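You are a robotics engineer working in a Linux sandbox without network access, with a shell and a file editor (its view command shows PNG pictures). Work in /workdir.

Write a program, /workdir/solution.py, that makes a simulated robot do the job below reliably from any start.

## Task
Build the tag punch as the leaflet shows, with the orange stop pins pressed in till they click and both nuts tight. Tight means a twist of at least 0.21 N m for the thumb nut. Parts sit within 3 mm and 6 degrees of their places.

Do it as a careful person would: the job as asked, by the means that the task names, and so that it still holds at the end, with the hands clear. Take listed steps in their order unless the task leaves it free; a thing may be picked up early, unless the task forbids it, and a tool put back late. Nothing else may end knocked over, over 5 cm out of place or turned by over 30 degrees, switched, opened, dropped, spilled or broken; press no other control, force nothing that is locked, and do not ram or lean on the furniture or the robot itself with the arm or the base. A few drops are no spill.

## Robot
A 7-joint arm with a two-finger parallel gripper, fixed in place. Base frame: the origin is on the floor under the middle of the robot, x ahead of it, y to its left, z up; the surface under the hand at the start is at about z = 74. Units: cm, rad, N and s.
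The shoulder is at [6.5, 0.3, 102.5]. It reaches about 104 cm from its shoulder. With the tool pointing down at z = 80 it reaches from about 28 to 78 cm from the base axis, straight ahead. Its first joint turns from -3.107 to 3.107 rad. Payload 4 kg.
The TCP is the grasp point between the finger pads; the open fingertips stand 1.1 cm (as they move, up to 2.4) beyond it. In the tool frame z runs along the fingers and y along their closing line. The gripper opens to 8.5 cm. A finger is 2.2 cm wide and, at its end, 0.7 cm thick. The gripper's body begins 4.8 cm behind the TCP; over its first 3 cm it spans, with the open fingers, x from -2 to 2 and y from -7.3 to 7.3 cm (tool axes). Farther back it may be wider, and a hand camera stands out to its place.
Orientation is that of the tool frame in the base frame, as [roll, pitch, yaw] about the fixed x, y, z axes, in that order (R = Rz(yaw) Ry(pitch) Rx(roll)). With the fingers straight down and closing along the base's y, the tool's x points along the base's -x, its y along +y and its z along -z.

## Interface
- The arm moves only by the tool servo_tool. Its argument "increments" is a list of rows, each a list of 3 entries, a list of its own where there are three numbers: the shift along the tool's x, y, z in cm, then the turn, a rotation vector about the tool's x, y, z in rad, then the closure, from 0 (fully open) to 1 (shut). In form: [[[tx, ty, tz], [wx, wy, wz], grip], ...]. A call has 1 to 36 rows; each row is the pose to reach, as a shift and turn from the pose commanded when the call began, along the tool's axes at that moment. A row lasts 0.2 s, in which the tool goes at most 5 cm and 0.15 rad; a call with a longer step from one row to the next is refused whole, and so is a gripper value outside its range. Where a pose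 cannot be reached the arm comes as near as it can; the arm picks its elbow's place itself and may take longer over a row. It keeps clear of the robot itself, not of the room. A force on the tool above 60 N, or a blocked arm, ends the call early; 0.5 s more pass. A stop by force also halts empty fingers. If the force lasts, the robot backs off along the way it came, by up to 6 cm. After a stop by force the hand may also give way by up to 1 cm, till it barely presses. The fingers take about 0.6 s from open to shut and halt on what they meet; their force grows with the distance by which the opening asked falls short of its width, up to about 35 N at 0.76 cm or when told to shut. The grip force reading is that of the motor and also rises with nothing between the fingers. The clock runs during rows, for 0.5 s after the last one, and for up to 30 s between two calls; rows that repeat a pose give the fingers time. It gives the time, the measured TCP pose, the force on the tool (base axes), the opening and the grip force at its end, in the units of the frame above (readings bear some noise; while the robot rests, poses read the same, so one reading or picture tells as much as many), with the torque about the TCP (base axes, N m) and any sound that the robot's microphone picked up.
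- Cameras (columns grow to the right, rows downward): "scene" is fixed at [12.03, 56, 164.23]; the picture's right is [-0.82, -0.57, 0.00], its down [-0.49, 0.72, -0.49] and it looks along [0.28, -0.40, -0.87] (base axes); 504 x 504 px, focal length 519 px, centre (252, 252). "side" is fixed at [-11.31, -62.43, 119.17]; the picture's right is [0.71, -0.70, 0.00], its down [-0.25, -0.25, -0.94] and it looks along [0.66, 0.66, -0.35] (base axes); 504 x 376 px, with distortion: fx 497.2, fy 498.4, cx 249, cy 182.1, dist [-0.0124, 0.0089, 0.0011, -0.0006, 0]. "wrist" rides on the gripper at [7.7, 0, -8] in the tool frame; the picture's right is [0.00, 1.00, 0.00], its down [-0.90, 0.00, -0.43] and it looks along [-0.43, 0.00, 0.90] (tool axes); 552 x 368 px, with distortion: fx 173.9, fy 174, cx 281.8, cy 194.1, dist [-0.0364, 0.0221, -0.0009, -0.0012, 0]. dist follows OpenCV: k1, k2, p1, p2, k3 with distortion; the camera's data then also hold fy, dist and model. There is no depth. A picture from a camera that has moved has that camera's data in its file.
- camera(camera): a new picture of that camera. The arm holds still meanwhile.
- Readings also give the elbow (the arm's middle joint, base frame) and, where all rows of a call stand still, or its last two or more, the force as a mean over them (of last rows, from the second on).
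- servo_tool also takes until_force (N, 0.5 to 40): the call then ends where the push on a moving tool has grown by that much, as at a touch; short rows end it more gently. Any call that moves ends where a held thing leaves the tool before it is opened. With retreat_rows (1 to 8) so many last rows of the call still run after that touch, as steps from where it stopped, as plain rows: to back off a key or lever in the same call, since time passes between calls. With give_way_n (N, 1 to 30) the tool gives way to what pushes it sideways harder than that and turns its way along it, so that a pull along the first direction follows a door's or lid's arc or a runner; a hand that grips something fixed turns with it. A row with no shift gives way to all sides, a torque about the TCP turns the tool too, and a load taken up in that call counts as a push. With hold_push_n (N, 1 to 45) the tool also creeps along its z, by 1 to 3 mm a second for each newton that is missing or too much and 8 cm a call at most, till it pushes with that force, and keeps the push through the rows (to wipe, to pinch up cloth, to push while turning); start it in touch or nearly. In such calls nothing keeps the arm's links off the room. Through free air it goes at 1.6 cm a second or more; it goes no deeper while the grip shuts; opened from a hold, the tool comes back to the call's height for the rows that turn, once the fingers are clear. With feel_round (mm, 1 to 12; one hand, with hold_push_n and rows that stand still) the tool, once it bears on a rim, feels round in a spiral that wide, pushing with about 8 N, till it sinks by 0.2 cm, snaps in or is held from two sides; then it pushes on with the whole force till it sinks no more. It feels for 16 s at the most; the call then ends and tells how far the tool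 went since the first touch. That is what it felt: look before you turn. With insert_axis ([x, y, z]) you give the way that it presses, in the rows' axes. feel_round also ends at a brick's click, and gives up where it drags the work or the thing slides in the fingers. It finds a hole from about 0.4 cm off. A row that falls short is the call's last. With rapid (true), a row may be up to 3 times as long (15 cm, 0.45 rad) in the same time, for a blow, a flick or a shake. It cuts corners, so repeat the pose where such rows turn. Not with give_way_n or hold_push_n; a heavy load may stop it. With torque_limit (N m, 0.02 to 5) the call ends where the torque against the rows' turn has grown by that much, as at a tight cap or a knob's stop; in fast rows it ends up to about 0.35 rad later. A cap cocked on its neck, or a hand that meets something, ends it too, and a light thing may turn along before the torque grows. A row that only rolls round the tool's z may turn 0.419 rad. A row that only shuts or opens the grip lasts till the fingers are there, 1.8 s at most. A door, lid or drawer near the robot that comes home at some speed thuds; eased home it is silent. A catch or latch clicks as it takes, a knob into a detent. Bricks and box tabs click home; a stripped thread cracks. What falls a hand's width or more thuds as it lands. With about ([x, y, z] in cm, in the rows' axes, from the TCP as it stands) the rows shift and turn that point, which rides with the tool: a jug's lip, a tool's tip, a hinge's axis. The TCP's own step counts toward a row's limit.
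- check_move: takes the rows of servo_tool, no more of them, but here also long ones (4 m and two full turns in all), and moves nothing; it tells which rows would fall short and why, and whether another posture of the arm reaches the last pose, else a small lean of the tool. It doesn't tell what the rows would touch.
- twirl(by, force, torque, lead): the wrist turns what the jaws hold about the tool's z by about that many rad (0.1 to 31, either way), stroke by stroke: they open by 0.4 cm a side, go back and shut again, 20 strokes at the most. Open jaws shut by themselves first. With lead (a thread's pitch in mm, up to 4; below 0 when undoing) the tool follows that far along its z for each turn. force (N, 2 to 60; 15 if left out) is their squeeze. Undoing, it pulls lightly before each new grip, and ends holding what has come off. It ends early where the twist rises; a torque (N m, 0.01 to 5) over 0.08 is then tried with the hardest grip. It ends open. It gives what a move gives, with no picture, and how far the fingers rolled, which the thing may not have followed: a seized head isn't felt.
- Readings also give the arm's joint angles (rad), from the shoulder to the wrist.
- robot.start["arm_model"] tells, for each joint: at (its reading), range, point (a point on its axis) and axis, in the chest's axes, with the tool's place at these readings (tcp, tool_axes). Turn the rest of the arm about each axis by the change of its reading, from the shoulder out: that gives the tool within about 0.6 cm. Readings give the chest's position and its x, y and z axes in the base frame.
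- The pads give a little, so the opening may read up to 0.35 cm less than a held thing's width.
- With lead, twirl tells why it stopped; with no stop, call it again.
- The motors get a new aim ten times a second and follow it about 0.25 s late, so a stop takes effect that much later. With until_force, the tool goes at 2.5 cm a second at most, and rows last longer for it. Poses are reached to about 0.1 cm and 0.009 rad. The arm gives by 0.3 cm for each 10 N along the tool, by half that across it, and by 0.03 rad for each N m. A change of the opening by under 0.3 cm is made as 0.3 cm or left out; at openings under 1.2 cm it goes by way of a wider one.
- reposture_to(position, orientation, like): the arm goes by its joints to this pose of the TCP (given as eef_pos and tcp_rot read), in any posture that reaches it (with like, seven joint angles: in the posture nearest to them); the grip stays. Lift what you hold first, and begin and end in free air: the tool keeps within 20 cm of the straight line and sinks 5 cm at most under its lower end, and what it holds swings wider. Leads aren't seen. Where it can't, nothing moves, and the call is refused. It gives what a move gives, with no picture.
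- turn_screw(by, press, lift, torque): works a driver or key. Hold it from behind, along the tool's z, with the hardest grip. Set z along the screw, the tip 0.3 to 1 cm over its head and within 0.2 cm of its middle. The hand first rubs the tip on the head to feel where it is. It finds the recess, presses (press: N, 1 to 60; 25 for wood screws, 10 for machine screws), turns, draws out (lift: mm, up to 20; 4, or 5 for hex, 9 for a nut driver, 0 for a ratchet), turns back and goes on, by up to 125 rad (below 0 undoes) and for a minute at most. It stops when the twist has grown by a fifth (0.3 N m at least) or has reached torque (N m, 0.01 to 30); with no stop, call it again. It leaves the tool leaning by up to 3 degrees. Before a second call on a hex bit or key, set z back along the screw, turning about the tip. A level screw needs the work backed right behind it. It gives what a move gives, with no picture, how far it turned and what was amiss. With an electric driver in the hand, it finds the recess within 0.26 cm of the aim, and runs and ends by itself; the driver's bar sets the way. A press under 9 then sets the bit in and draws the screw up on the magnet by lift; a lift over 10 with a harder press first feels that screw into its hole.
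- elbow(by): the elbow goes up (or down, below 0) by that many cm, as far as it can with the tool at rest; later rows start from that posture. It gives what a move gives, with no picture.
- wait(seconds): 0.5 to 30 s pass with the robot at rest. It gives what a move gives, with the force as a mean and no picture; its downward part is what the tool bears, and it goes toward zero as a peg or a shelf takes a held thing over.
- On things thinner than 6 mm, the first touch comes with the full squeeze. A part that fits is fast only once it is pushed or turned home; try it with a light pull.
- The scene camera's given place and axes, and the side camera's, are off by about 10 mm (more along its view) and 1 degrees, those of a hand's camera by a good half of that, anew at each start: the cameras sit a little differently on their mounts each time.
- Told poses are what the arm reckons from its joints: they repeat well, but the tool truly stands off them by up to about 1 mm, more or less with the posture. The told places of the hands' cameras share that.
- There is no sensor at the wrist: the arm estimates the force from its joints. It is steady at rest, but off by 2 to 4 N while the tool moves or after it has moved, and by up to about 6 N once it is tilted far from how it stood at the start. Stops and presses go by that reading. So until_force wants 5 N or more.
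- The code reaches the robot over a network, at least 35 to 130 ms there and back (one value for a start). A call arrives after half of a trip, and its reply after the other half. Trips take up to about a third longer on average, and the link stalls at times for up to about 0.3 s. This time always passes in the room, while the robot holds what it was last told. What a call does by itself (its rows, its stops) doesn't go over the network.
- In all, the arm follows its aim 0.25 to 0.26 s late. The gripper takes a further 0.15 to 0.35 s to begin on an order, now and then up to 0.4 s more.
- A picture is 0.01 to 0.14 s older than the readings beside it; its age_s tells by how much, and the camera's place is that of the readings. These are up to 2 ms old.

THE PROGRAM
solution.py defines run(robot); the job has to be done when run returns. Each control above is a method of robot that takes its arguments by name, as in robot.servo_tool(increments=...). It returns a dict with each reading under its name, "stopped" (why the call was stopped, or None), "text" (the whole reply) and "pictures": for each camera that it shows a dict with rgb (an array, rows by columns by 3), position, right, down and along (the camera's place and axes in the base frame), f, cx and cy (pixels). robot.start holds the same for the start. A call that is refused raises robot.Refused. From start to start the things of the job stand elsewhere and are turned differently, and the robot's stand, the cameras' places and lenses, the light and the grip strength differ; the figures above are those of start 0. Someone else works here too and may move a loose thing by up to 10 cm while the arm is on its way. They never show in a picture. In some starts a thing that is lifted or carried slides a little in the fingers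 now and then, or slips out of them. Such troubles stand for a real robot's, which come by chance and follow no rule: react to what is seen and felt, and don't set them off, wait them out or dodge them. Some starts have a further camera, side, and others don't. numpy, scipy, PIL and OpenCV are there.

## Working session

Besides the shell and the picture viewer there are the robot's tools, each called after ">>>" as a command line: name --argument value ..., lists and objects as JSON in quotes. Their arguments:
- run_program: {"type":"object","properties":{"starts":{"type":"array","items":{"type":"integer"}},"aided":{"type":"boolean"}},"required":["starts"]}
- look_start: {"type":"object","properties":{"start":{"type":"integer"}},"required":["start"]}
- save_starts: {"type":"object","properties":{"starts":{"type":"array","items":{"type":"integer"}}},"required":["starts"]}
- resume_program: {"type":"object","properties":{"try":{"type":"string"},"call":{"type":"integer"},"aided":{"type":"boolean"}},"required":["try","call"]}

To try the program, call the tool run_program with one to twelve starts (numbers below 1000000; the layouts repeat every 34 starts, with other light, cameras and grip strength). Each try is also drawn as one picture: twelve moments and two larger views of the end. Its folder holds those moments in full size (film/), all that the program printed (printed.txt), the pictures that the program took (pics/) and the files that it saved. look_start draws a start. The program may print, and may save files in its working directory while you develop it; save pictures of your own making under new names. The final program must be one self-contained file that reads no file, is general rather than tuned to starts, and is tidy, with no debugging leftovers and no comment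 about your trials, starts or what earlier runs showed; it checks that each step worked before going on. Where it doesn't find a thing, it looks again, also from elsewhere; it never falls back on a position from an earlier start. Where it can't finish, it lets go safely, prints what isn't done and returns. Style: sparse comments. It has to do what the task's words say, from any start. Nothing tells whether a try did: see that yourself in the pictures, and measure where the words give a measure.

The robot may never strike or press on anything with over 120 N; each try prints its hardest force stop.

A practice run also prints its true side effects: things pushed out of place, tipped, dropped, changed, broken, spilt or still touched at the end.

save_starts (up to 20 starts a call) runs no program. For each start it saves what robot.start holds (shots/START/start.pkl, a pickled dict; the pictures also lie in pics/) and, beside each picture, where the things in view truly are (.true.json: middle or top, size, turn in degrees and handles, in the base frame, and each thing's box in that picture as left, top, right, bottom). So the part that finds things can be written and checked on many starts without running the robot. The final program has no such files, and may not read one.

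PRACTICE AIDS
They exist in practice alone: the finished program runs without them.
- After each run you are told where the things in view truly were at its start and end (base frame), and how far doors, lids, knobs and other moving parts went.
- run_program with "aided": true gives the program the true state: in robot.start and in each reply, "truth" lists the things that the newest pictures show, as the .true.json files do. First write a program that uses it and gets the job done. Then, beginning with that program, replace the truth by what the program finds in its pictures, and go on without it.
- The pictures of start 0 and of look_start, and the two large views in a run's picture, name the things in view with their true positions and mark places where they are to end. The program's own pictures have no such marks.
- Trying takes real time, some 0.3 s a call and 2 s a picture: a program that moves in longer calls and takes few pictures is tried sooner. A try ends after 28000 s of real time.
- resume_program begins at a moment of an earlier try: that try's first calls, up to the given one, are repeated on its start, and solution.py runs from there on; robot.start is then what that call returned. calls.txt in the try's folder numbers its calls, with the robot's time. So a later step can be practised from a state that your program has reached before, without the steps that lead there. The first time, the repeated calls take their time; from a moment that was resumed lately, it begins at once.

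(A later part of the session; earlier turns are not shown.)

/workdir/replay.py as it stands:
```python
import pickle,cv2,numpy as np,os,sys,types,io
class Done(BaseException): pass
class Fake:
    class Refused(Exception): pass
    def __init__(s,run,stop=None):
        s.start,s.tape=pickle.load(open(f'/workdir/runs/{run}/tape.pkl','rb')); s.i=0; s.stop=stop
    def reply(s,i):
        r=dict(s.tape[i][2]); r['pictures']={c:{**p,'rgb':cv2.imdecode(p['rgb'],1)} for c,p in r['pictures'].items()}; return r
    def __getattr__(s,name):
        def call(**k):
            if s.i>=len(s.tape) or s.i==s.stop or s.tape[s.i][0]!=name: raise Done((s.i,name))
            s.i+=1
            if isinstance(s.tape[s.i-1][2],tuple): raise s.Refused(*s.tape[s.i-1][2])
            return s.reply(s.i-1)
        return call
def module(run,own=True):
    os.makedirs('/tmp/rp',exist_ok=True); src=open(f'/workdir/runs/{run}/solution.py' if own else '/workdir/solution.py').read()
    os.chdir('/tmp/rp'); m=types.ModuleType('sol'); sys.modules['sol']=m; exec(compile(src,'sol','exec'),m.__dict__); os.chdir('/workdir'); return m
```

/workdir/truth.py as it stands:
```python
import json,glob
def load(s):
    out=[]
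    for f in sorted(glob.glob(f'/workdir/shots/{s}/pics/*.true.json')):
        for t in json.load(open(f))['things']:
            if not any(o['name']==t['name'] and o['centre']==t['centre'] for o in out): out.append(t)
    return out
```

```bash
cd /workdir && cat src/60_job.py dev.py build.py lg.py
```

```text
# ---------------------------------------------------------------- the job

class Job:
    def __init__(self, robot):
        self.robot = robot
        self.arm = Arm(robot)
        self.camera = Camera(robot, self.arm)
        self.bench = Bench()
        self.planner = Planner(self.arm, self.bench)
        self.held = None
        self.placed = False  # a part has been let go at its seat, but not yet checked
        self.doubt = None  # the kind of part that was last not where it should be, and where that was
        self.rolled = {}  # how far each nut has been turned
        self.views, self.surveys = [], 0

    # ---- getting about

    def load(self, hand=Pose()):
        return [solid.placed(hand) for solid in self.held.solids] if self.held else []

    def safe_height(self, hand):
        """The height of the TCP at which fingers and load pass over the studs."""
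        return TABLE + STUD_TOP + 1.5 + hand.p[2] - lowest(self.load() + finger_solids(0), hand)

    def travel(self, goal):
        arm, obstacles = self.arm, self.bench.obstacles()
        for extra in (0, 5, 10, 15, 20):
            up, down = (arm.shaft(pose, self.safe_height(pose) + extra) for pose in (arm.aim, goal))
            arc = arm.arc(up[-1], down[-1])
            if obstacles.least_room(arc, arm.opening, self.load(), 1.0) >= 1.0:
                break
        arrived = arm.run(up + up[-1:] + arc + down[::-1])
        self.check_hold()
        if not arrived:
            raise Setback("the arm stopped on its way", goal)

    def shift_to(self, goal):
        """Goes straight to a pose close by, or else over the top."""
        arm = self.arm
        hands = between(arm.aim, goal, 1.0)
        if (len(hands) < 13 and abs(arm.twist(goal) - arm.joints[6]) < 2
                and self.bench.obstacles().least_room(hands, arm.opening, enough=AMPLE) >= AMPLE):
            arm.move(goal)
        else:
            self.travel(goal)

    def rise(self, z):
        self.arm.run(self.arm.shaft(self.arm.aim, z))

    def straighten(self):
        """Takes the arm back to its elbow-up posture if it has strayed from it."""
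        arm = self.arm
        if arm.joints[1] > -0.1 and abs(arm.joints[2]) < 0.8 and abs(arm.joints[4]) < 2.2:
            return
        note("unwind", arm.joints)  #D
        self.rise(110)
        azimuth = arm.polar(arm.aim.p)[0]
        for azimuth, radius in ((azimuth, 42), (azimuth, 50), (0.3, 42), (0.3, 50)):
            try:
                return arm.unwind(Pose(arm.point(azimuth, radius, 110), hand_axes(azimuth)))
            except self.robot.Refused:
                continue

    # ---- looking about

    def survey(self, kinds):
        """Sweeps the table with the hand camera, each time from somewhat other places."""
        arm = self.arm
        self.rise(108)
        self.straighten()
        azimuths = np.radians([-45, -12, 21, 54, 87]) + (0, 0.2, -0.15)[self.surveys % 3]
        if arm.polar(arm.aim.p)[0] > 0.4:
            azimuths = azimuths[::-1]
        self.surveys += 1
        self.views = []
        for radius, lean, sweep in ((42, 0, azimuths), (56, 0.45, azimuths[::-1])):
            for azimuth in sweep:
                arm.run(arm.arc(arm.aim, Pose(arm.point(azimuth, radius, 108), hand_axes(azimuth, lean))))
                self.views.append(self.camera.look())
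        first = self.bench.base is None
        self.bench.lay_out(self.views)
        self.bench.take_stock(self.views, [BLOCK] + kinds)
        # Close pictures of the base from several sides also settle how the camera sits on the hand.
        self.bench.refit_base(self.views + self.look_round(self.bench.base.middle, 16.5), calibrate=first)
        note("mount", self.camera.mount.p, turn_of(self.camera.mount.R))  #D

    def look_round(self, place, height):
        """Pictures of a place from four sides."""
        arm, obstacles, views = self.arm, self.bench.obstacles(), []
        for twist in np.copysign(1, arm.joints[6]) * np.array([2.2, 0.75, -0.75, -2.2]):
            heading = arm.polar(place)[0] + twist
            hands = [arm.drawn_in(Pose((*place[:2], TABLE + z), hand_axes(heading)).moved(-2 * flat(heading)))
                     for z in (height, 16.5, 24)]
            hand = next((hand for hand in hands if arm.reaches(hand) and obstacles.room(hand, arm.opening) > 1.5), None)
            if hand:
                self.shift_to(hand)
                views.append(self.camera.look())
        return views

    def round_up(self, kind, count):
        """Makes sure that so many parts of a kind are known, searching for those that are not."""
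        bench, leads = self.bench, []
        near = bench.base.middle
        if self.doubt and self.doubt[0] is kind:
            near = self.doubt[1]
            leads = [thing.middle for thing in bench.loose if thing.kind is kind]
            bench.loose = [thing for thing in bench.loose if thing.kind is not kind]
        self.doubt = None

        def missing():
            return sum(thing.kind is kind for thing in bench.loose) < count

        if not missing():
            return
        self.arm.jaws(8.5)
        visited = []
        for place in sorted(leads, key=lambda lead: apart(lead, near)) + [near] + bench.leads(kind, self.views, near):
            if missing() and len(visited) < 8 and all(apart(place, other) > 4 for other in visited):
                visited.append(place)
                note("\n  search at", place.round(1), "#%d" % len(_tape))  #D
                views = self.look_round(place, 9)
                while views and missing() and bench.make_out(kind, views, place):
                    pass
        if missing():
            raise Setback(f"a {kind.name} is nowhere to be seen")

    # ---- taking a part

    def fetch(self, seat):
        """Takes a part for this seat. One that has fallen over or lies awkwardly is first set down elsewhere."""
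        kind = seat.kind
        self.round_up(kind, sum(later.kind is kind for later in SEATS[len(self.bench.fitted):]))
        for _ in range(4):
            self.straighten()
            things = sorted((thing for thing in self.bench.loose if thing.kind is kind),
                            key=lambda thing: apart(thing.middle, self.bench.base.middle))
            for thing in things:
                grip = self.planner.to_seat(thing, seat)
                if grip:
                    return self.take(thing, grip)
                grip = self.planner.to_table(thing, False) or (thing.fallen and self.planner.to_table(thing, True))
                if grip:
                    self.take(thing, grip)
                    self.set_down()
                    break
            else:
                break
        self.doubt = kind, things[0].middle
        raise Setback(f"no {kind.name} lies where the fingers can take it")

    def take(self, thing, grip):
        arm, kind = self.arm, thing.kind
        self.doubt = kind, thing.middle
        note("at", thing.pose.p.round(1), "lean %.1f/%.1f along %.1f gap %.2f twist %.1f" % (grip.hand(thing.pose).tilt, np.arcsin(grip.hold.R[0, 2]), grip.hold.inverse().at((0, 0, finger_reach(kind.width)))[0], (grip.opening - kind.width) / 2, arm.twist(grip.hand(thing.pose))), end=" ")  #D
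        arm.jaws(grip.opening)
        self.travel(arm.drawn_in(grip.hand(thing.pose).raised(9)))
        views = [self.camera.look()]
        self.bench.refit(thing, views)
        closing = grip.hand(thing.pose).R[:, 1]
        off = (1.2 + (kind.width if thing.fallen else kind.height - kind.grip)) * unit(UP - closing * closing[2])
        arm.move(grip.hand(thing.pose).moved(off), step=1.5)
        views.append(self.camera.look())
        self.bench.refit(thing, views)
        grasp = grip.hand(thing.pose)
        arm.move(grasp.moved(off))
        if not arm.ease(grasp):
            if np.linalg.norm(arm.pose.p - grasp.p) > 0.3:
                raise Setback(f"the fingers met something on the way to the {kind.name}", grasp)
            arm.line(arm.aim.raised(0.1))
        self.bench.refit(thing, views + [self.camera.look()] * 2)
        arm.jaws(kind.width - kind.squeeze)
        if not -0.6 < arm.opening - kind.width < 0.25:
            arm.jaws(grip.opening)
            raise Setback(f"the fingers did not get the {kind.name}", grasp)
        x, _, z = arm.pose.local(thing.middle)
        self.held = Thing(kind, Pose((x, 0, z), grip.hold.R) * Pose(-kind.centre))
        self.bench.loose.remove(thing)
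        self.doubt = None
        note("open", arm.opening, "held", (self.held.pose.p - grip.hold.p).round(2))  #D
        arm.line(arm.aim.raised(4), step=0.6)
        self.check_hold()

    def check_hold(self):
        arm = self.arm
        if not self.held:
            return
        if arm.reply["stopped"]:
            arm.read(self.robot.wait(seconds=1))
        if arm.opening < self.held.kind.width - 0.75 or arm.reply["gripper_force"] < 3:
            kind, self.held = self.held.kind, None
            self.doubt = kind, arm.pose.p
            self.placed = apart(arm.pose.p, self.bench.base.middle) < 12
            raise Setback(f"the {kind.name} slipped out of the fingers")

    def measure_hold(self, view):
        """Corrects the held part's pose in the hand; it may have slid or swung between the pads."""
        kind, before = self.held.kind, self.held.pose
        others, expected = self.bench.screens(view.hand.p), view.hand * before
        pose, support = fit(kind, expected, [view], [0.15, 0.15, 0.005, 0.02, 0.02, 0.02], others, pivot=kind.centre)
        slack = [0.1, 0.1, 0.3, 0.02, 0.1, 0.02]
        slid = max((fit(kind, guess, [view], slack, others, reaches, kind.centre) for guess, reaches in
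                    ((align(kind, expected, [view], (0, 0, 0.9), others), (2, 1.5, 1.5)), (expected, WIDE))),
                   key=lambda entry: entry[1])
        note("hold[%.2f %s %s | %.2f %s %.2f]" % (support, expected.local(pose.p).round(2), turn_of(expected.R.T @ pose.R).round(3), slid[1], expected.local(slid[0].p).round(2), turn_of(expected.R.T @ slid[0].R)[1]), end=" ")  #D
        if slid[1] > max(support + 0.2, 0.6):
            self.held.pose = view.hand.inverse() * slid[0]
            note("SLID", end=" ")  #D
        else:
            self.held.pose = view.hand.inverse() * (Pose(pose.p, expected.R) if kind.round else pose)
        snap(view, kind, view.hand * self.held.pose, others)  #D

    def set_down(self):
        """Sets the held part down on a bare place, upright if the hold allows."""
        arm, kind = self.arm, self.held.kind
        pose = (self.planner.way_down(kind, self.held.pose, arm.pose.p)
                or self.planner.way_down(kind, self.held.pose, arm.pose.p, lying=True))
        if pose is None:
            raise Setback(f"there is no place to set the {kind.name} down")
        note("\n  set down at", pose.p.round(1), "tilt %.1f twist %.1f" % (pose.tilt, arm.twist(pose * self.held.pose.inverse())), end=" ")  #D
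        self.travel((pose * self.held.pose.inverse()).raised(4))
        if pose.tilt < 0.1:
            self.measure_hold(self.camera.look())
        hand = pose * self.held.pose.inverse()
        arm.move(hand.raised(1.2), step=1)
        self.lower_and_open(hand.p[2] - 1)
        self.bench.loose.append(Thing(kind, pose))

    def lower_and_open(self, floor):
        arm = self.arm
        idle = arm.force[2]
        arm.ease(arm.aim.raised(min(floor + 1.4 - arm.aim.p[2], -0.1)))
        while arm.force[2] - idle < 4.5 and arm.aim.p[2] > floor:
            if not arm.line(arm.aim.raised(-0.15), touching=True):
                break
        note("down %.2f F%s" % (arm.pose.p[2] - floor - 1, arm.force.round()))  #D
        self.check_hold()
        self.release()

    def release(self):
        arm = self.arm
        arm.relax()
        arm.jaws(self.held.kind.width + 0.8)
        self.held = None
        arm.move(arm.aim.raised(2.5), step=0.8)

    # ---- fitting it

    def place(self, seat):
        arm, bench, kind = self.arm, self.bench, seat.kind
        arm.clicked = False
        spin = self.planner.way_in(seat, self.held.pose, kind.width + 0.8)
        if spin is None:
            raise Setback(f"there is no room to bring the {kind.name} in")

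        def hand(z):
            return bench.base.pose * seat.pose(z, spin) * self.held.pose.inverse()

        note("  spin %.2f twist %.1f" % (spin, arm.twist(hand(0))), end=" ")  #D
        over = seat.gates[0] + 3.5 if seat.gates[0] == BASE_TOP else STUD_TOP + 1.5
        ready = hand(over)
        if seat.gates[0] > BASE_TOP:
            obstacles, side = bench.obstacles(), bench.base.pose.R[:, 1]
            sides = sorted((side, -side), key=lambda way: way @ ready.R[:, 0])
            ready = next((pose for pose in (ready.moved(7 * way) for way in sides)
                          if arm.reaches(pose) and obstacles.room(pose, arm.opening, self.load()) > 1.0), ready)
        self.travel(arm.drawn_in(ready))
        view = self.camera.look()
        self.measure_hold(view)
        bench.refit_base([view], self.load(view.hand))
        arm.move(arm.drawn_in(hand(over)))
        arm.move(hand(seat.gates[0] + 0.6), step=1.2, rest=1)
        if seat.gates[0] == BASE_TOP:
            view = self.camera.look()
            bench.refit_base([view], self.load(view.hand))
        stops = [gate + 0.3 for gate in seat.gates[1:]] + [seat.z + seat.drop]
        for gate, stop in zip(seat.gates, stops):
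            self.thread(seat, hand, gate, stop)
        self.placed = True
        self.release()

    def thread(self, seat, hand, gate, stop):
        """Pecks about till the held part passes the height gate, then lowers it to stop."""
        arm, kind = self.arm, seat.kind

        def depth():
            return gate - self.bench.base.pose.local((arm.pose * self.held.pose).p)[2]

        for k in range(12):
            offset = 0.6 * seat.catch * np.sqrt(k) * flat(2.4 * k)
            arm.line(hand(gate + 0.3).moved(offset), step=0.3, rest=1)
            arm.line(hand(gate - 0.3).moved(offset), step=0.15, touching=True)
            if kind is PIN:
                arm.press(hand(gate).p + offset, min(24, 0.6 * arm.reply["gripper_force"]), hand(stop).p[2])
            self.check_hold()
            note("(%.1f %.1f %.1f F%.0f)" % (*(10 * (hand(gate) * self.held.pose).local((arm.pose * self.held.pose).p)), arm.force[2]), end="")  #D
            if kind is PIN:
                if arm.clicked or depth() > 0.22:
                    return
            elif depth() > 0.13:
                arrived = arm.ease(hand(stop).moved(offset), limit=10, step=0.3 if gate - stop < 1.5 else 0.5)
                note("->%.2f F%s" % (gate - depth(), arm.force.round()), end=" ")  #D
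                if arrived or (depth() > 0.6 and gate == seat.gates[-1] and kind is not BUTTON):
                    return
                if depth() > 0.6:
                    break
            arm.line(hand(gate + 0.3).moved(offset), step=0.3, touching=True)
        raise Setback(f"the {kind.name} did not go in")

    def over_seat(self, seat, z, opening):
        """The upright hand with its fingertips at the height z over a seat."""
        hold = Pose((z - seat.z - seat.drop + finger_reach(opening)) * UP, hand_axes(0)).inverse()
        spin = self.planner.way_in(seat, hold, opening + 0.8)
        if spin is None:
            raise Setback(f"there is no room over the {seat.kind.name}")
        return self.bench.base.pose * seat.pose(seat.z + seat.drop, spin) * hold.inverse()

    def inspect(self, seat, z):
        """Where a part that should stand at the height z is seen to be, in the base's frame; None if it is not seen."""
        kind, base = seat.kind, self.bench.base.pose
        view = self.camera.look()
        others = solids_of(thing for thing in [self.bench.base, *self.bench.stack()] if thing.kind is not NUT)
        slack = [0.02, 0.02, 0.3, FIXED, FIXED if kind.round else 0.03, 0.003]
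        found = fit(kind, base * seat.pose(z), [view], slack, others)
        if found[1] < 0.7:
            tried = [fit(kind, base * seat.pose(guess), [view], slack, others)
                     for guess in np.arange(z - 0.8, seat.gates[0] + 0.5, 0.4)]
            found = max([found] + tried, key=lambda entry: entry[1] - 0.1 * (entry is not found))
        pose, support = found
        shade = likeness(kind, pose, [view], others)
        note("seen[%.2f %.2f %s]" % (support, shade, (base.local(pose.p) - (seat.x, seat.y, z)).round(2)), end=" ")  #D
        snap(view, kind, pose, others)  #D
        return base.inverse() * pose if support > 0.4 else None

    def finish(self, seat):
        """Checks that the part just let go has found its seat; a pin that has not clicked yet is pressed home."""
        arm, kind = self.arm, seat.kind
        if apart(arm.pose.p, self.bench.base.pose.at((seat.x, seat.y, 0))) > 6 or arm.pose.p[2] > TABLE + 20:
            self.travel(arm.drawn_in(self.over_seat(seat, seat.z + kind.height, kind.width).raised(4)))
        pose = self.inspect(seat, seat.z + 0.4 * (kind is PIN and not arm.clicked))
        if pose and kind is PIN and not arm.clicked:
            self.press_home(seat)
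            pose = self.inspect(seat, seat.z)
        self.placed = False
        if pose is None or pose.p[2] > seat.z + 0.22 or pose.tilt > 0.03:
            self.doubt = self.doubt or (kind, self.bench.base.pose.at((seat.x, seat.y, 0)))
            raise Setback(f"the {kind.name} is not in its seat")
        self.doubt = None
        self.bench.fitted.append(Thing(kind, seat.pose(seat.z)))

    def press_home(self, seat):
        """Presses a pin with the shut fingertips till it clicks."""
        arm = self.arm
        home = self.over_seat(seat, seat.z + PIN.height, 0)
        arm.move(arm.aim.raised(1))
        arm.jaws(0)
        self.shift_to(home.raised(1.5))
        for _ in range(3):
            arm.move(home.raised(0.8), step=0.4, rest=1)
            arm.press(home.p, 46, home.p[2] - 0.3)
            done = arm.clicked or arm.pose.p[2] < home.p[2] + 0.12
            arm.line(home.raised(2), step=0.5)
            if done:
                return
        raise Setback("the stop pin did not click")

    # ---- the nuts

    def turn_nut(self, seat):
        """Gives a nut up to two turns; tells whether it was tight already."""
        arm, rolled = self.arm, self.rolled.get(seat, 0.0)
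        self.straighten()
        arm.jaws(NUT.width + 1.0)
        z = max(NUT_TIGHT, seat.z - rolled * LEAD / (2 * np.pi))
        self.shift_to(self.over_seat(seat, z + NUT.grip, NUT.width).raised(2.5))
        self.bench.refit_base([self.camera.look()])
        seen = self.inspect(seat, z)
        grasp = self.over_seat(seat, z + NUT.grip, NUT.width)
        arm.move(grasp.raised(2.5), rest=1)
        if not arm.ease(grasp):
            raise Setback("the fingers met something on the way to the thumb nut", grasp)
        turned, tight = arm.twirl(12)
        self.rolled[seat] = rolled + turned
        note("twirl(%.1f z%.2f %s)" % (rolled + turned, arm.pose.p[2] - grasp.p[2] + z, arm.reply["stopped"]), np.round(arm.joints, 1))  #D
        if tight and rolled + turned < 22 and seen and seen.p[2] > NUT_TIGHT + 0.3:
            self.rolled[seat] = max(0.0, rolled + turned - arm.twirl(-4)[0])
            tight = False
        arm.jaws(NUT.width + 1.0)
        arm.move(arm.aim.raised(3.5), step=0.8)
        return tight and turned < 1.5

    def tighten(self):
        """Turns the nuts by turns, so that the head plate stays level, till neither gives any more."""
        firm = 0
        for seat in SEATS[-2:] * 9:
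            firm = firm + 1 if self.turn_nut(seat) else 0
            if firm == 2:
                return
        raise Setback("the thumb nuts do not come tight")

    # ---- keeping on

    def withdraw(self):
        """Lifts the hand clear. A part that sticks on the way is left where it is."""
        arm = self.arm
        arm.aim = arm.pose
        top = self.safe_height(arm.pose)
        if self.held and apart(arm.pose.p, self.bench.base.middle) < 12 and arm.pose.p[2] < top - 1:
            if not arm.ease(arm.aim.raised(top - 1 - arm.aim.p[2]), limit=12) and arm.pose.p[2] < top - 2:
                self.placed = True
                self.release()
        self.rise(top)
        self.check_hold()

    def recover(self, seats):
        self.withdraw()
        if self.held:
            self.set_down()
        self.survey([seat.kind for seat in seats])

    def build(self):
        """Fits the parts in order and tightens the nuts; gives what is not done."""
        fitted, troubled, failures = self.bench.fitted, True, 0
        while failures < 8:
            seats = SEATS[len(fitted):]
            note("\n%s t%.0f #%d" % (seats[0].kind.name if seats else "tighten", self.arm.reply["t"], len(_tape)), end=" ")  #D
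            try:
                if troubled:
                    self.recover(seats)
                    troubled = False
                if not seats:
                    self.tighten()
                    return []
                if not self.placed:
                    self.fetch(seats[0])
                    self.place(seats[0])
                self.finish(seats[0])
                failures, self.planner.shunned = 0, []
            except (Setback, self.robot.Refused) as setback:
                print(f"Setback: {setback}.")
                note("\n  SETBACK #%d" % len(_tape), setback, extra(self.arm.reply))  #D
                troubled, failures = True, failures + (1 if seats else 3)
                self.planner.shunned += filter(None, [getattr(setback, "hand", None)])
        return [seat.kind.name for seat in SEATS[len(fitted):]] + ["tightening the nuts"]

    def leave(self):
        try:
            if self.held:
                self.lower_and_open(TABLE)
        except Setback as setback:
            print(f"Setback: {setback}.")
        self.rise(104)


def run(robot):
    job = Job(robot)
    undone = job.build()
    job.leave()
    print("Not done: " + ", ".join(undone) if undone else "The tag punch is built.")

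# ---- development harness
import pickle as _pickle, traceback as _tb, time as _time
np.set_printoptions(precision=3, suppress=True, linewidth=170)
_log = open("log.txt", "w"); _snaps = []; _tape = []
def note(*a, **k): print(*a, **k, file=_log, flush=True)
def extra(L):
    return [l[:200] for l in L['text'].split('\n') if l.split(':')[0] not in ('t','eef_pos','tcp_rot','wrist_force','ft_torque','opening','gripper_force','joint angles','elbow','chest position','chest axes') and not l.startswith('joints allow')]
def snap(view, kind, pose, others, size=150, pad=12):
    u = view.project(view.edges(kind, pose, others)[0])
    c = view.project(pose.at(kind.body.frame.p)[None])[0]
    r = int(max(20, np.abs(u - c).max() + pad if len(u) else 0)); S = size / (2 * r)
    M = np.array([[S, 0, size / 2 - S * c[0]], [0, S, size / 2 - S * c[1]]])
    im = cv2.warpAffine(np.clip(255 * (view.image[..., ::-1] / 255) ** .8, 0, 255).astype(np.uint8), M, (size, size), flags=cv2.INTER_CUBIC)
    for w in u @ M[:, :2].T + M[:, 2]:
        if 0 <= w.min() and w.max() < size - 1: im[int(round(w[1])), int(round(w[0]))] = (255, 0, 255)
    cv2.putText(im, str(getattr(view, 'n', '')), (2, 12), 0, .4, (0, 255, 255), 1); _snaps.append(im)
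class _Tape:
    def __init__(s, robot): s._r = robot; s.start = robot.start; s.Refused = robot.Refused; s.n = 0
    def __getattr__(s, name):
        def call(**k):
            try: r = getattr(s._r, name)(**k)
            except s.Refused as e: _tape.append((name, k, e.args)); note("REFUSED", name, e); raise
            keep = dict(r); keep['pictures'] = {c: {**p, 'rgb': cv2.imencode('.png', np.asarray(p['rgb']))[1]} for c, p in r.get('pictures', {}).items()}
            _tape.append((name, k, keep))
            if name != 'camera':
                x = [l for l in extra(r) if l.strip()]
                if any('heard' in l or 'reach' in l or 'left' in l for l in x) or (r['stopped'] and name != 'twirl' and 'until_force' not in k): note('{#%d' % len(_tape), *x, end='} ')
            return r
        return call
_look = Camera.look
def _look2(self, *a):
    v = _look(self, *a); v.n = len(_tape); return v
Camera.look = _look2
_run = run
def run(robot):
    t0 = _time.time()
    try: _run(_Tape(robot))
    except Exception: note(_tb.format_exc()); print(_tb.format_exc()[-400:])
    finally:
        note('\nEND real %.0f s, calls %d' % (_time.time() - t0, len(_tape)))
        _pickle.dump((robot.start, _tape), open('tape.pkl', 'wb')); _pickle.dump(_snaps, open('snaps.pkl', 'wb'))
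import glob,sys
final=len(sys.argv)>1
s=''.join(open(f).read() for f in sorted(glob.glob('/workdir/src/[1-8]*.py')))
s=''.join(l for l in s.splitlines(True) if not l.rstrip().endswith('#D')) if final else s+open('/workdir/dev.py').read()
compile(s,'solution.py','exec'); open('/workdir/solution.py','w').write(s); print(len(s.splitlines()),'lines')
import sys,re
t=open(f'/workdir/runs/{sys.argv[1]}/log.txt').read()
blocks=re.split(r'\n(?=[a-z ]+ t\d+ #\d+ )',t)
pat=sys.argv[2] if len(sys.argv)>2 else 'SETBACK|Trace'
W=int(sys.argv[3]) if len(sys.argv)>3 else 1500
for b in blocks:
    if re.search(pat,b): print(b.strip()[:W]); print()
```

```bash
cd /workdir && cat t12.py t7.py xt.py t23.py; nproc; free -g
```

```text
from t7 import *
import time
for s in map(int,sys.argv[1:]):
    cam,vs=survey(s); T=true_things(s); t0=time.time()
    b=Bench(); b.lay_out(vs,True); t1=time.time(); b.take_stock(vs,[BLOCK]+[x.kind for x in SEATS])
    h=[t for t in b.loose if t.kind is HEAD_PLATE]
    print('==',s,len(b.loose),'worst %.2f'%max(min([apart(t.middle,u.middle) for u in b.loose+[b.base] if u.kind is t.kind],default=9) for t in T),'head tilt',[(round(np.degrees(t.pose.tilt)),round(t.solids[0].skin(1)[:,2].min()-74,2)) for t in h],'t %.1f %.1f'%(t1-t0,time.time()-t1), 'nuts r',[round(cam.arm.polar(t.pose.p)[1]) for t in b.loose if t.kind is NUT])
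from xt import *
import truth
K={k.name:k for k in globals().copy().values() if isinstance(k,Kind)}; K['punch base']=BASE
def true_things(s):
    out=[]
    for t in truth.load(s%34):
        k=K.get(t['name'])
        if k is None: continue
        c=np.array(t['centre']); y=np.radians(t['yaw'])
        p=level((c[0],c[1],74),y)*Pose((0,-.6,0)) if k is BASE else level(c-[0,0,t['size'][2]/2],y)
        out.append(Thing(k,p))
    return out
def survey(s,r='019'):
    d=pickle.load(open(f'runs/{r}_start{s}/survey.pkl','rb')); cam=fake_camera(d['start']); return cam,[View(p,cam,8.5) for p in d['pics']]
if __name__=='__main__':
  data={}
  for s in (1,2,3,4,5,6,8,10,16):
    cam,vs=survey(s); T=true_things(s); b=T[0]
    p,sup=fit(BASE,b.pose,vs,[.1,.1,.1,.003,.003,.01],reaches=(8,6,4,3,2,1.5,1.5),calibrate=True)
    tabs=[]
    for v in vs:
        im=v.light; g=(im[...,1]>1.35*im[...,0])&(im[...,1]>1.2*im[...,2])&(im[...,1]>.04); tab=np.median(im[g],0); tabs.append(tab)
        def add(n,P):
            u=v.project(P); ok=v.inside(u)&~hidden(P,v.eye.p,v.fingers,.2)
            if ok.any(): data.setdefault(n,[]).append(np.log((v.sample(u[ok][None],v.light)[0]+.002)/tab))
        for t in T:
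            k=t.kind
            if k is HEAD_PLATE and abs(t.pose.p[2]-75.2)>.3 and abs(t.pose.p[2]-74)>.1: continue
            add(k.name,t.pose.at(circle(0,0,k.height,(k.width/2+k.holes[0][2])/2 if k.holes else .2)[0][::3] if k.round else [(x,y,k.height) for x in (-6,-2,2,6) for y in (-1.2,1.2)]))
        data.setdefault('table',[]).append(np.log((im[g][::400]+.002)/tab))
    t=np.array(tabs); print(s,round(sup,2),cam.mount.p,turn_of(cam.mount.R),np.log(t[:,0]/t[:,1]).mean().round(2),np.log(t[:,2]/t[:,1]).mean().round(2),t[:,1].min().round(2),t[:,1].max().round(2))
  for n,d in data.items():
    d=np.vstack(d); a,b,l=d[:,0]-d[:,1],d[:,2]-d[:,1],d[:,1]
    print(f'{n:15s}',len(d),*[np.percentile(x,[3,15,50,85,97]).round(2) for x in (a,b,l)])
import glob,pickle,sys,types
for _f in sorted(glob.glob('/workdir/src/[1-8]*.py')): exec(compile(open(_f).read(),_f,'exec'))
sys.path.insert(0,'/workdir')
note=print
def snap(*a): pass
np.set_printoptions(precision=3,suppress=True,linewidth=170)
def extra(L):
    return [l[:200] for l in L['text'].split('\n') if l.split(':')[0] not in ('t','eef_pos','tcp_rot','wrist_force','ft_torque','opening','gripper_force','joint angles','elbow','chest position','chest axes') and not l.startswith('joints allow')]
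def fake_camera(start):
    if not isinstance(start,dict): start=pickle.load(open(f'/workdir/shots/{start}/start.pkl','rb'))
    r=types.SimpleNamespace(start=start); c=Camera(r,Arm(r)); c.hands=[Pose((7.72,-.007,-7.966),np.array([[0,1,0],[-.9026,0,-.4305],[-.4305,0,.9026]]).T).inverse()]; return c
def overlay(view,items,others=(),size=420,pad=10):
    U=[view.project(view.edges(k,p,others)[0]) for k,p in items]; u=np.vstack(U)
    if not len(u): return np.zeros((50,50,3),np.uint8)
    lo=np.clip(u.min(0)-pad,0,None).astype(int); hi=np.minimum(u.max(0)+pad,[552,368]).astype(int)
    S=min(12,size/max(hi-lo))
    im=np.clip(255*(view.image[lo[1]:hi[1],lo[0]:hi[0],::-1]/255)**.8,0,255).astype(np.uint8)
    im=cv2.resize(im,None,fx=S,fy=S,interpolation=cv2.INTER_CUBIC)
    for w in (u-lo+.5)*S: cv2.circle(im,(int(w[0]),int(w[1])),1,(255,0,255),-1)
    return im
def show(ims,cols=4,out='/workdir/v/o.png',labels=None):
    import mont; mont.mont(ims,out,cols,1,labels)
import replay as _rp
_cache={}
def KIND(name): return next(v for v in globals().values() if isinstance(v,Kind) and v.name==name)
def load_run(run):
    if run not in _cache: _cache[run]=(_rp.Fake(run),pickle.load(open(f'/workdir/v/st_{run}.pkl','rb')))
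    return _cache[run]
def moment(run,n,camera=None):
    """view, bench, held as they were when picture n (1-based call) was taken"""
    f,st=load_run(run); e=st[n]
    if camera is None: camera=fake_camera(f.start); camera.hands=[Pose(*e['to_hand'])]; camera.mount=Pose(*e['mount'])
    held=e['held'] and Thing(KIND(e['held'][0]),Pose(*e['held'][1]))
    v=View(f.reply(n-1)['pictures']['wrist'],camera,e['opening']); v.n=n; v.load=[s.placed(v.hand) for s in held.solids] if held else []
    b=Bench(); b.outline=e['outline']; b.clutter=e['clutter']
    if e['base']: b.base=Thing(BASE,Pose(*e['base'])); b.leaflet=Thing(LEAFLET,Pose(*e['leaflet']))
    b.fitted=[Thing(KIND(k),Pose(*p)) for k,p in e['fitted']]; b.loose=[Thing(KIND(k),Pose(*p)) for k,p in e['loose']]
    return v,b,held
# offline: search for lying pin (start 11) and dropped washer (start 14) in recorded survey views
from xt import *
import time
def views_at(run,a,b):
    f,st=load_run(run); ns=[n for n in st if a<=n<=b]
    v,bench,held=moment(run,ns[-1]); cam=v.camera
    return [moment(run,n,cam)[0] for n in ns],bench
if __name__=='__main__':
  for run,a,b,kind,kinds,near in (('021_start11',193,212,PIN,[s.kind for s in SEATS[4:]],(33.5,52.5,74)),('021_start14',498,517,WASHER,[WASHER,NUT,NUT],(71,25,74))):
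    views,bench=views_at(run,a,b); t=time.time()
    bench.lay_out(views); bench.take_stock(views,[BLOCK]+kinds); print(len(views),len(bench.bare),time.time()-t)
    L=bench.leads(kind,views,np.array(near,float)); print(time.time()-t)
    ims=[]
    snap=lambda v,k,p,o: ims.append(overlay(v,[(k,p)],o,200))
    import xt; xt.snap=snap
    print(bench.make_out(kind,views,L[0]),time.time()-t)
    th=bench.loose[-1]
    f,st=load_run(run); arm=Arm(f); pl=Planner(arm,bench)
    for ly in (False,True):
        g=pl.to_table(th,ly); print(time.time()-t)
        if g: h=g.hand(th.pose); print('lean',h.tilt,np.arcsin(g.hold.R[0,2]),'twist',arm.twist(h),'centre on pad',g.hold.at(kind.centre)-(0,0,finger_reach(kind.width)),g.opening,pl.way_down(kind,g.hold,th.middle,ly).p)
    show(ims[:10],5,f'/workdir/v/o{kind.name[0]}.png')
2
               total        used        free      shared  buff/cache   available
Mem:               3           0           3           0           0           3
Swap:              0           0           0
```

```bash
cd /workdir && sed -i 's/b.lay_out(vs,True)/b.lay_out(vs)/' t12.py && (python3 t12.py 1 2 3 4 5 > v/a.txt 2>&1 & python3 t12.py 6 8 10 16 > v/b.txt 2>&1; wait); cat v/a.txt v/b.txt | cut -c1-600
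```

```text
base [0.48, 0.89, 0.31, 0.3, 0.21, 0.26, 0.24, 0.28, 0.3, 0.41] [34.929 38.603 73.995] -0.784
   pin block 0.90 0.09;   die plate 1.00 0.66;   stripper plate 0.99;   punch plate 0.88 0.28;   head plate 0.96 0.45;   die button 0.74 0.71 0.70 0.33;   stop pin 0.83 0.78 0.21;   spacer collar 0.95 0.91 0.38;   rubber spring 0.98 0.93 0.40;   hole punch 0.97 0.95 0.93 0.58;   washer 0.92 0.85 0.41;   thumb nut 1.00 0.97 0.34;clutter 1736
== 1 21 worst 0.18 head tilt [(13, np.float64(-0.01))] t 7.8 16.8 nuts r [39, 50]
base [0.47, 0.92, 0.26, 0.25, 0.31, 0.32, 0.29, 0.25, 0.21, 0.18] [25.716 36.188 73.992] -0.774
   pin block 0.90 0.09;   die plate 1.00 0.52;   stripper plate 1.00;   punch plate 0.84 0.15;   head plate 0.99 0.36;   die button 0.80 0.77 0.74 0.33;   stop pin 0.86 0.80 0.27;   spacer collar 0.92 0.92 0.40;   rubber spring 0.97 0.97 0.37;   hole punch 0.95 0.93 0.88 0.47;   washer 0.91 0.85 0.47;   thumb nut 1.00 0.86 0.30;clutter 1294
== 2 21 worst 0.20 head tilt [(6, np.float64(-0.04))] t 7.5 12.2 nuts r [51, 82]
base [0.9, 0.45, 0.39, 0.38, 0.19, 0.24, 0.12, 0.12, 0.22, 0.2] [45.34  43.644 73.995] 2.148
   pin block 0.91 0.09;   die plate 1.00 0.53;   stripper plate 0.99;   punch plate 0.82 0.19;   head plate 0.94 0.17;   die button 0.74 0.76 0.71 0.38;   stop pin 0.88 0.83;   spacer collar 0.98 0.92 0.41;   rubber spring 0.93 0.96 0.39;   hole punch 0.95 0.96 0.97 0.27;   washer 0.74 0.72 0.58;   thumb nut 0.99 0.95 0.24;clutter 2368
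== 3 21 worst 0.18 head tilt [(25, np.float64(-0.02))] t 5.6 11.6 nuts r [48, 90]
base [0.92, 0.5, 0.32, 0.29, 0.48, 0.37, 0.22, 0.24, 0.2, 0.19] [42.85  42.911 73.993] 1.319
   pin block 0.91 0.09;   die plate 1.00 0.64;   stripper plate 0.99;   punch plate 0.90 0.19;   head plate 0.96 0.46;   die button 0.85 0.84 0.82 0.46;   stop pin 0.86 0.81;   spacer collar 0.97 0.96 0.39;   rubber spring 0.97 0.97 0.41;   hole punch 0.98 0.95 0.97 0.57;   washer 0.87 0.83 0.53;   thumb nut 0.95 0.99 0.31;clutter 1305
== 4 21 worst 0.14 head tilt [(18, np.float64(0.04))] t 5.6 12.1 nuts r [54, 43]
base [0.49, 0.93, 0.32, 0.32, 0.24, 0.23, 0.3, 0.21, 0.28, 0.3] [20.085 45.868 73.994] -0.708
   pin block 0.89 0.07;   die plate 1.00 0.37;   stripper plate 0.99;   punch plate 0.83 0.31;   head plate 0.99 0.43;   die button 0.80 0.78 0.77 0.29;   stop pin 0.89 0.89;   spacer collar 1.00 0.98 0.45;   rubber spring 0.96 0.88 0.43;   hole punch 0.93 0.91 0.88 0.70;   washer 0.82 0.76 0.57;   thumb nut 1.00 1.00 0.29;clutter 1244
== 5 21 worst 0.21 head tilt [(6, np.float64(-0.05))] t 5.4 11.8 nuts r [34, 38]
base [0.46, 0.94, 0.31, 0.31, 0.33, 0.34, 0.2, 0.17, 0.13, 0.15] [38.499 42.109 73.995] -0.786
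   pin block 0.90 0.13;   die plate 1.00 0.57;   stripper plate 1.00;   punch plate 0.88 0.17;   head plate 0.99 0.46;   die button 0.85 0.82 0.77 0.36;   stop pin 0.91 0.91;   spacer collar 0.99 0.96 0.44;   rubber spring 0.92 0.89 0.41;   hole punch 1.00 0.96 0.95 0.85;   washer 0.85 0.83 0.48;   thumb nut 0.95 0.98;clutter 1848
== 6 21 worst 0.09 head tilt [(4, np.float64(-0.01))] t 7.6 15.5 nuts r [77, 50]
base [0.44, 0.92, 0.29, 0.28, 0.2, 0.2, 0.3, 0.28, 0.06, 0.15] [38.648 47.77  73.991] -0.74
   pin block 0.90 0.09;   die plate 1.00 0.80;   stripper plate 0.99;   punch plate 0.82 0.16;   head plate 0.96 0.45;   die button 0.82 0.76 0.74 0.36;   stop pin 0.89 0.85;   spacer collar 0.86 0.85 0.40;   rubber spring 0.92 0.89 0.36;   hole punch 0.99 0.99 0.96 0.53;   washer 0.87 0.87 0.42;   thumb nut 1.00 0.98;clutter 1970
== 8 21 worst 0.21 head tilt [(0, np.float64(0.03))] t 7.0 12.8 nuts r [48, 58]
base [0.48, 0.91, 0.39, 0.37, 0.19, 0.18, 0.1, 0.2, 0.31, 0.35] [44.44  46.454 73.981] -0.832
   pin block 0.91 0.09;   die plate 1.00 0.38;   stripper plate 0.99;   punch plate 0.91 0.17;   head plate 0.99 0.46;   die button 0.86 0.86 0.83 0.35;   stop pin 0.95 0.88;   spacer collar 0.98 0.96 0.53;   rubber spring 0.93 0.92 0.42;   hole punch 0.99 0.97 0.93 0.53;   washer 0.85 0.75 0.64;   thumb nut 0.93 0.99;clutter 2739
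== 10 21 worst 0.19 head tilt [(6, np.float64(-0.02))] t 5.6 11.5 nuts r [67, 42]
base [0.95, 0.47, 0.36, 0.39, 0.32, 0.28, 0.26, 0.27, 0.21, 0.24] [50.742 -1.151 73.991] 2.98
   pin block 0.95;   die plate 1.00 0.55;   stripper plate 1.00;   punch plate 0.81 0.15;   head plate 0.99 0.49;   die button 0.78 0.78 0.77 0.45;   stop pin 0.91 0.90 0.27;   spacer collar 1.00 0.99 0.34;   rubber spring 0.96 0.91 0.39;   hole punch 0.98 1.00 0.96 0.41;   washer 0.94 0.94 0.53;   thumb nut 0.97 1.00;clutter 609
== 16 21 worst 0.10 head tilt [(4, np.float64(0.03))] t 5.7 11.6 nuts r [60, 51]
```

```bash
cd /workdir && python3 build.py && cp -r src bak/src_022
```

```text
1680 lines
```

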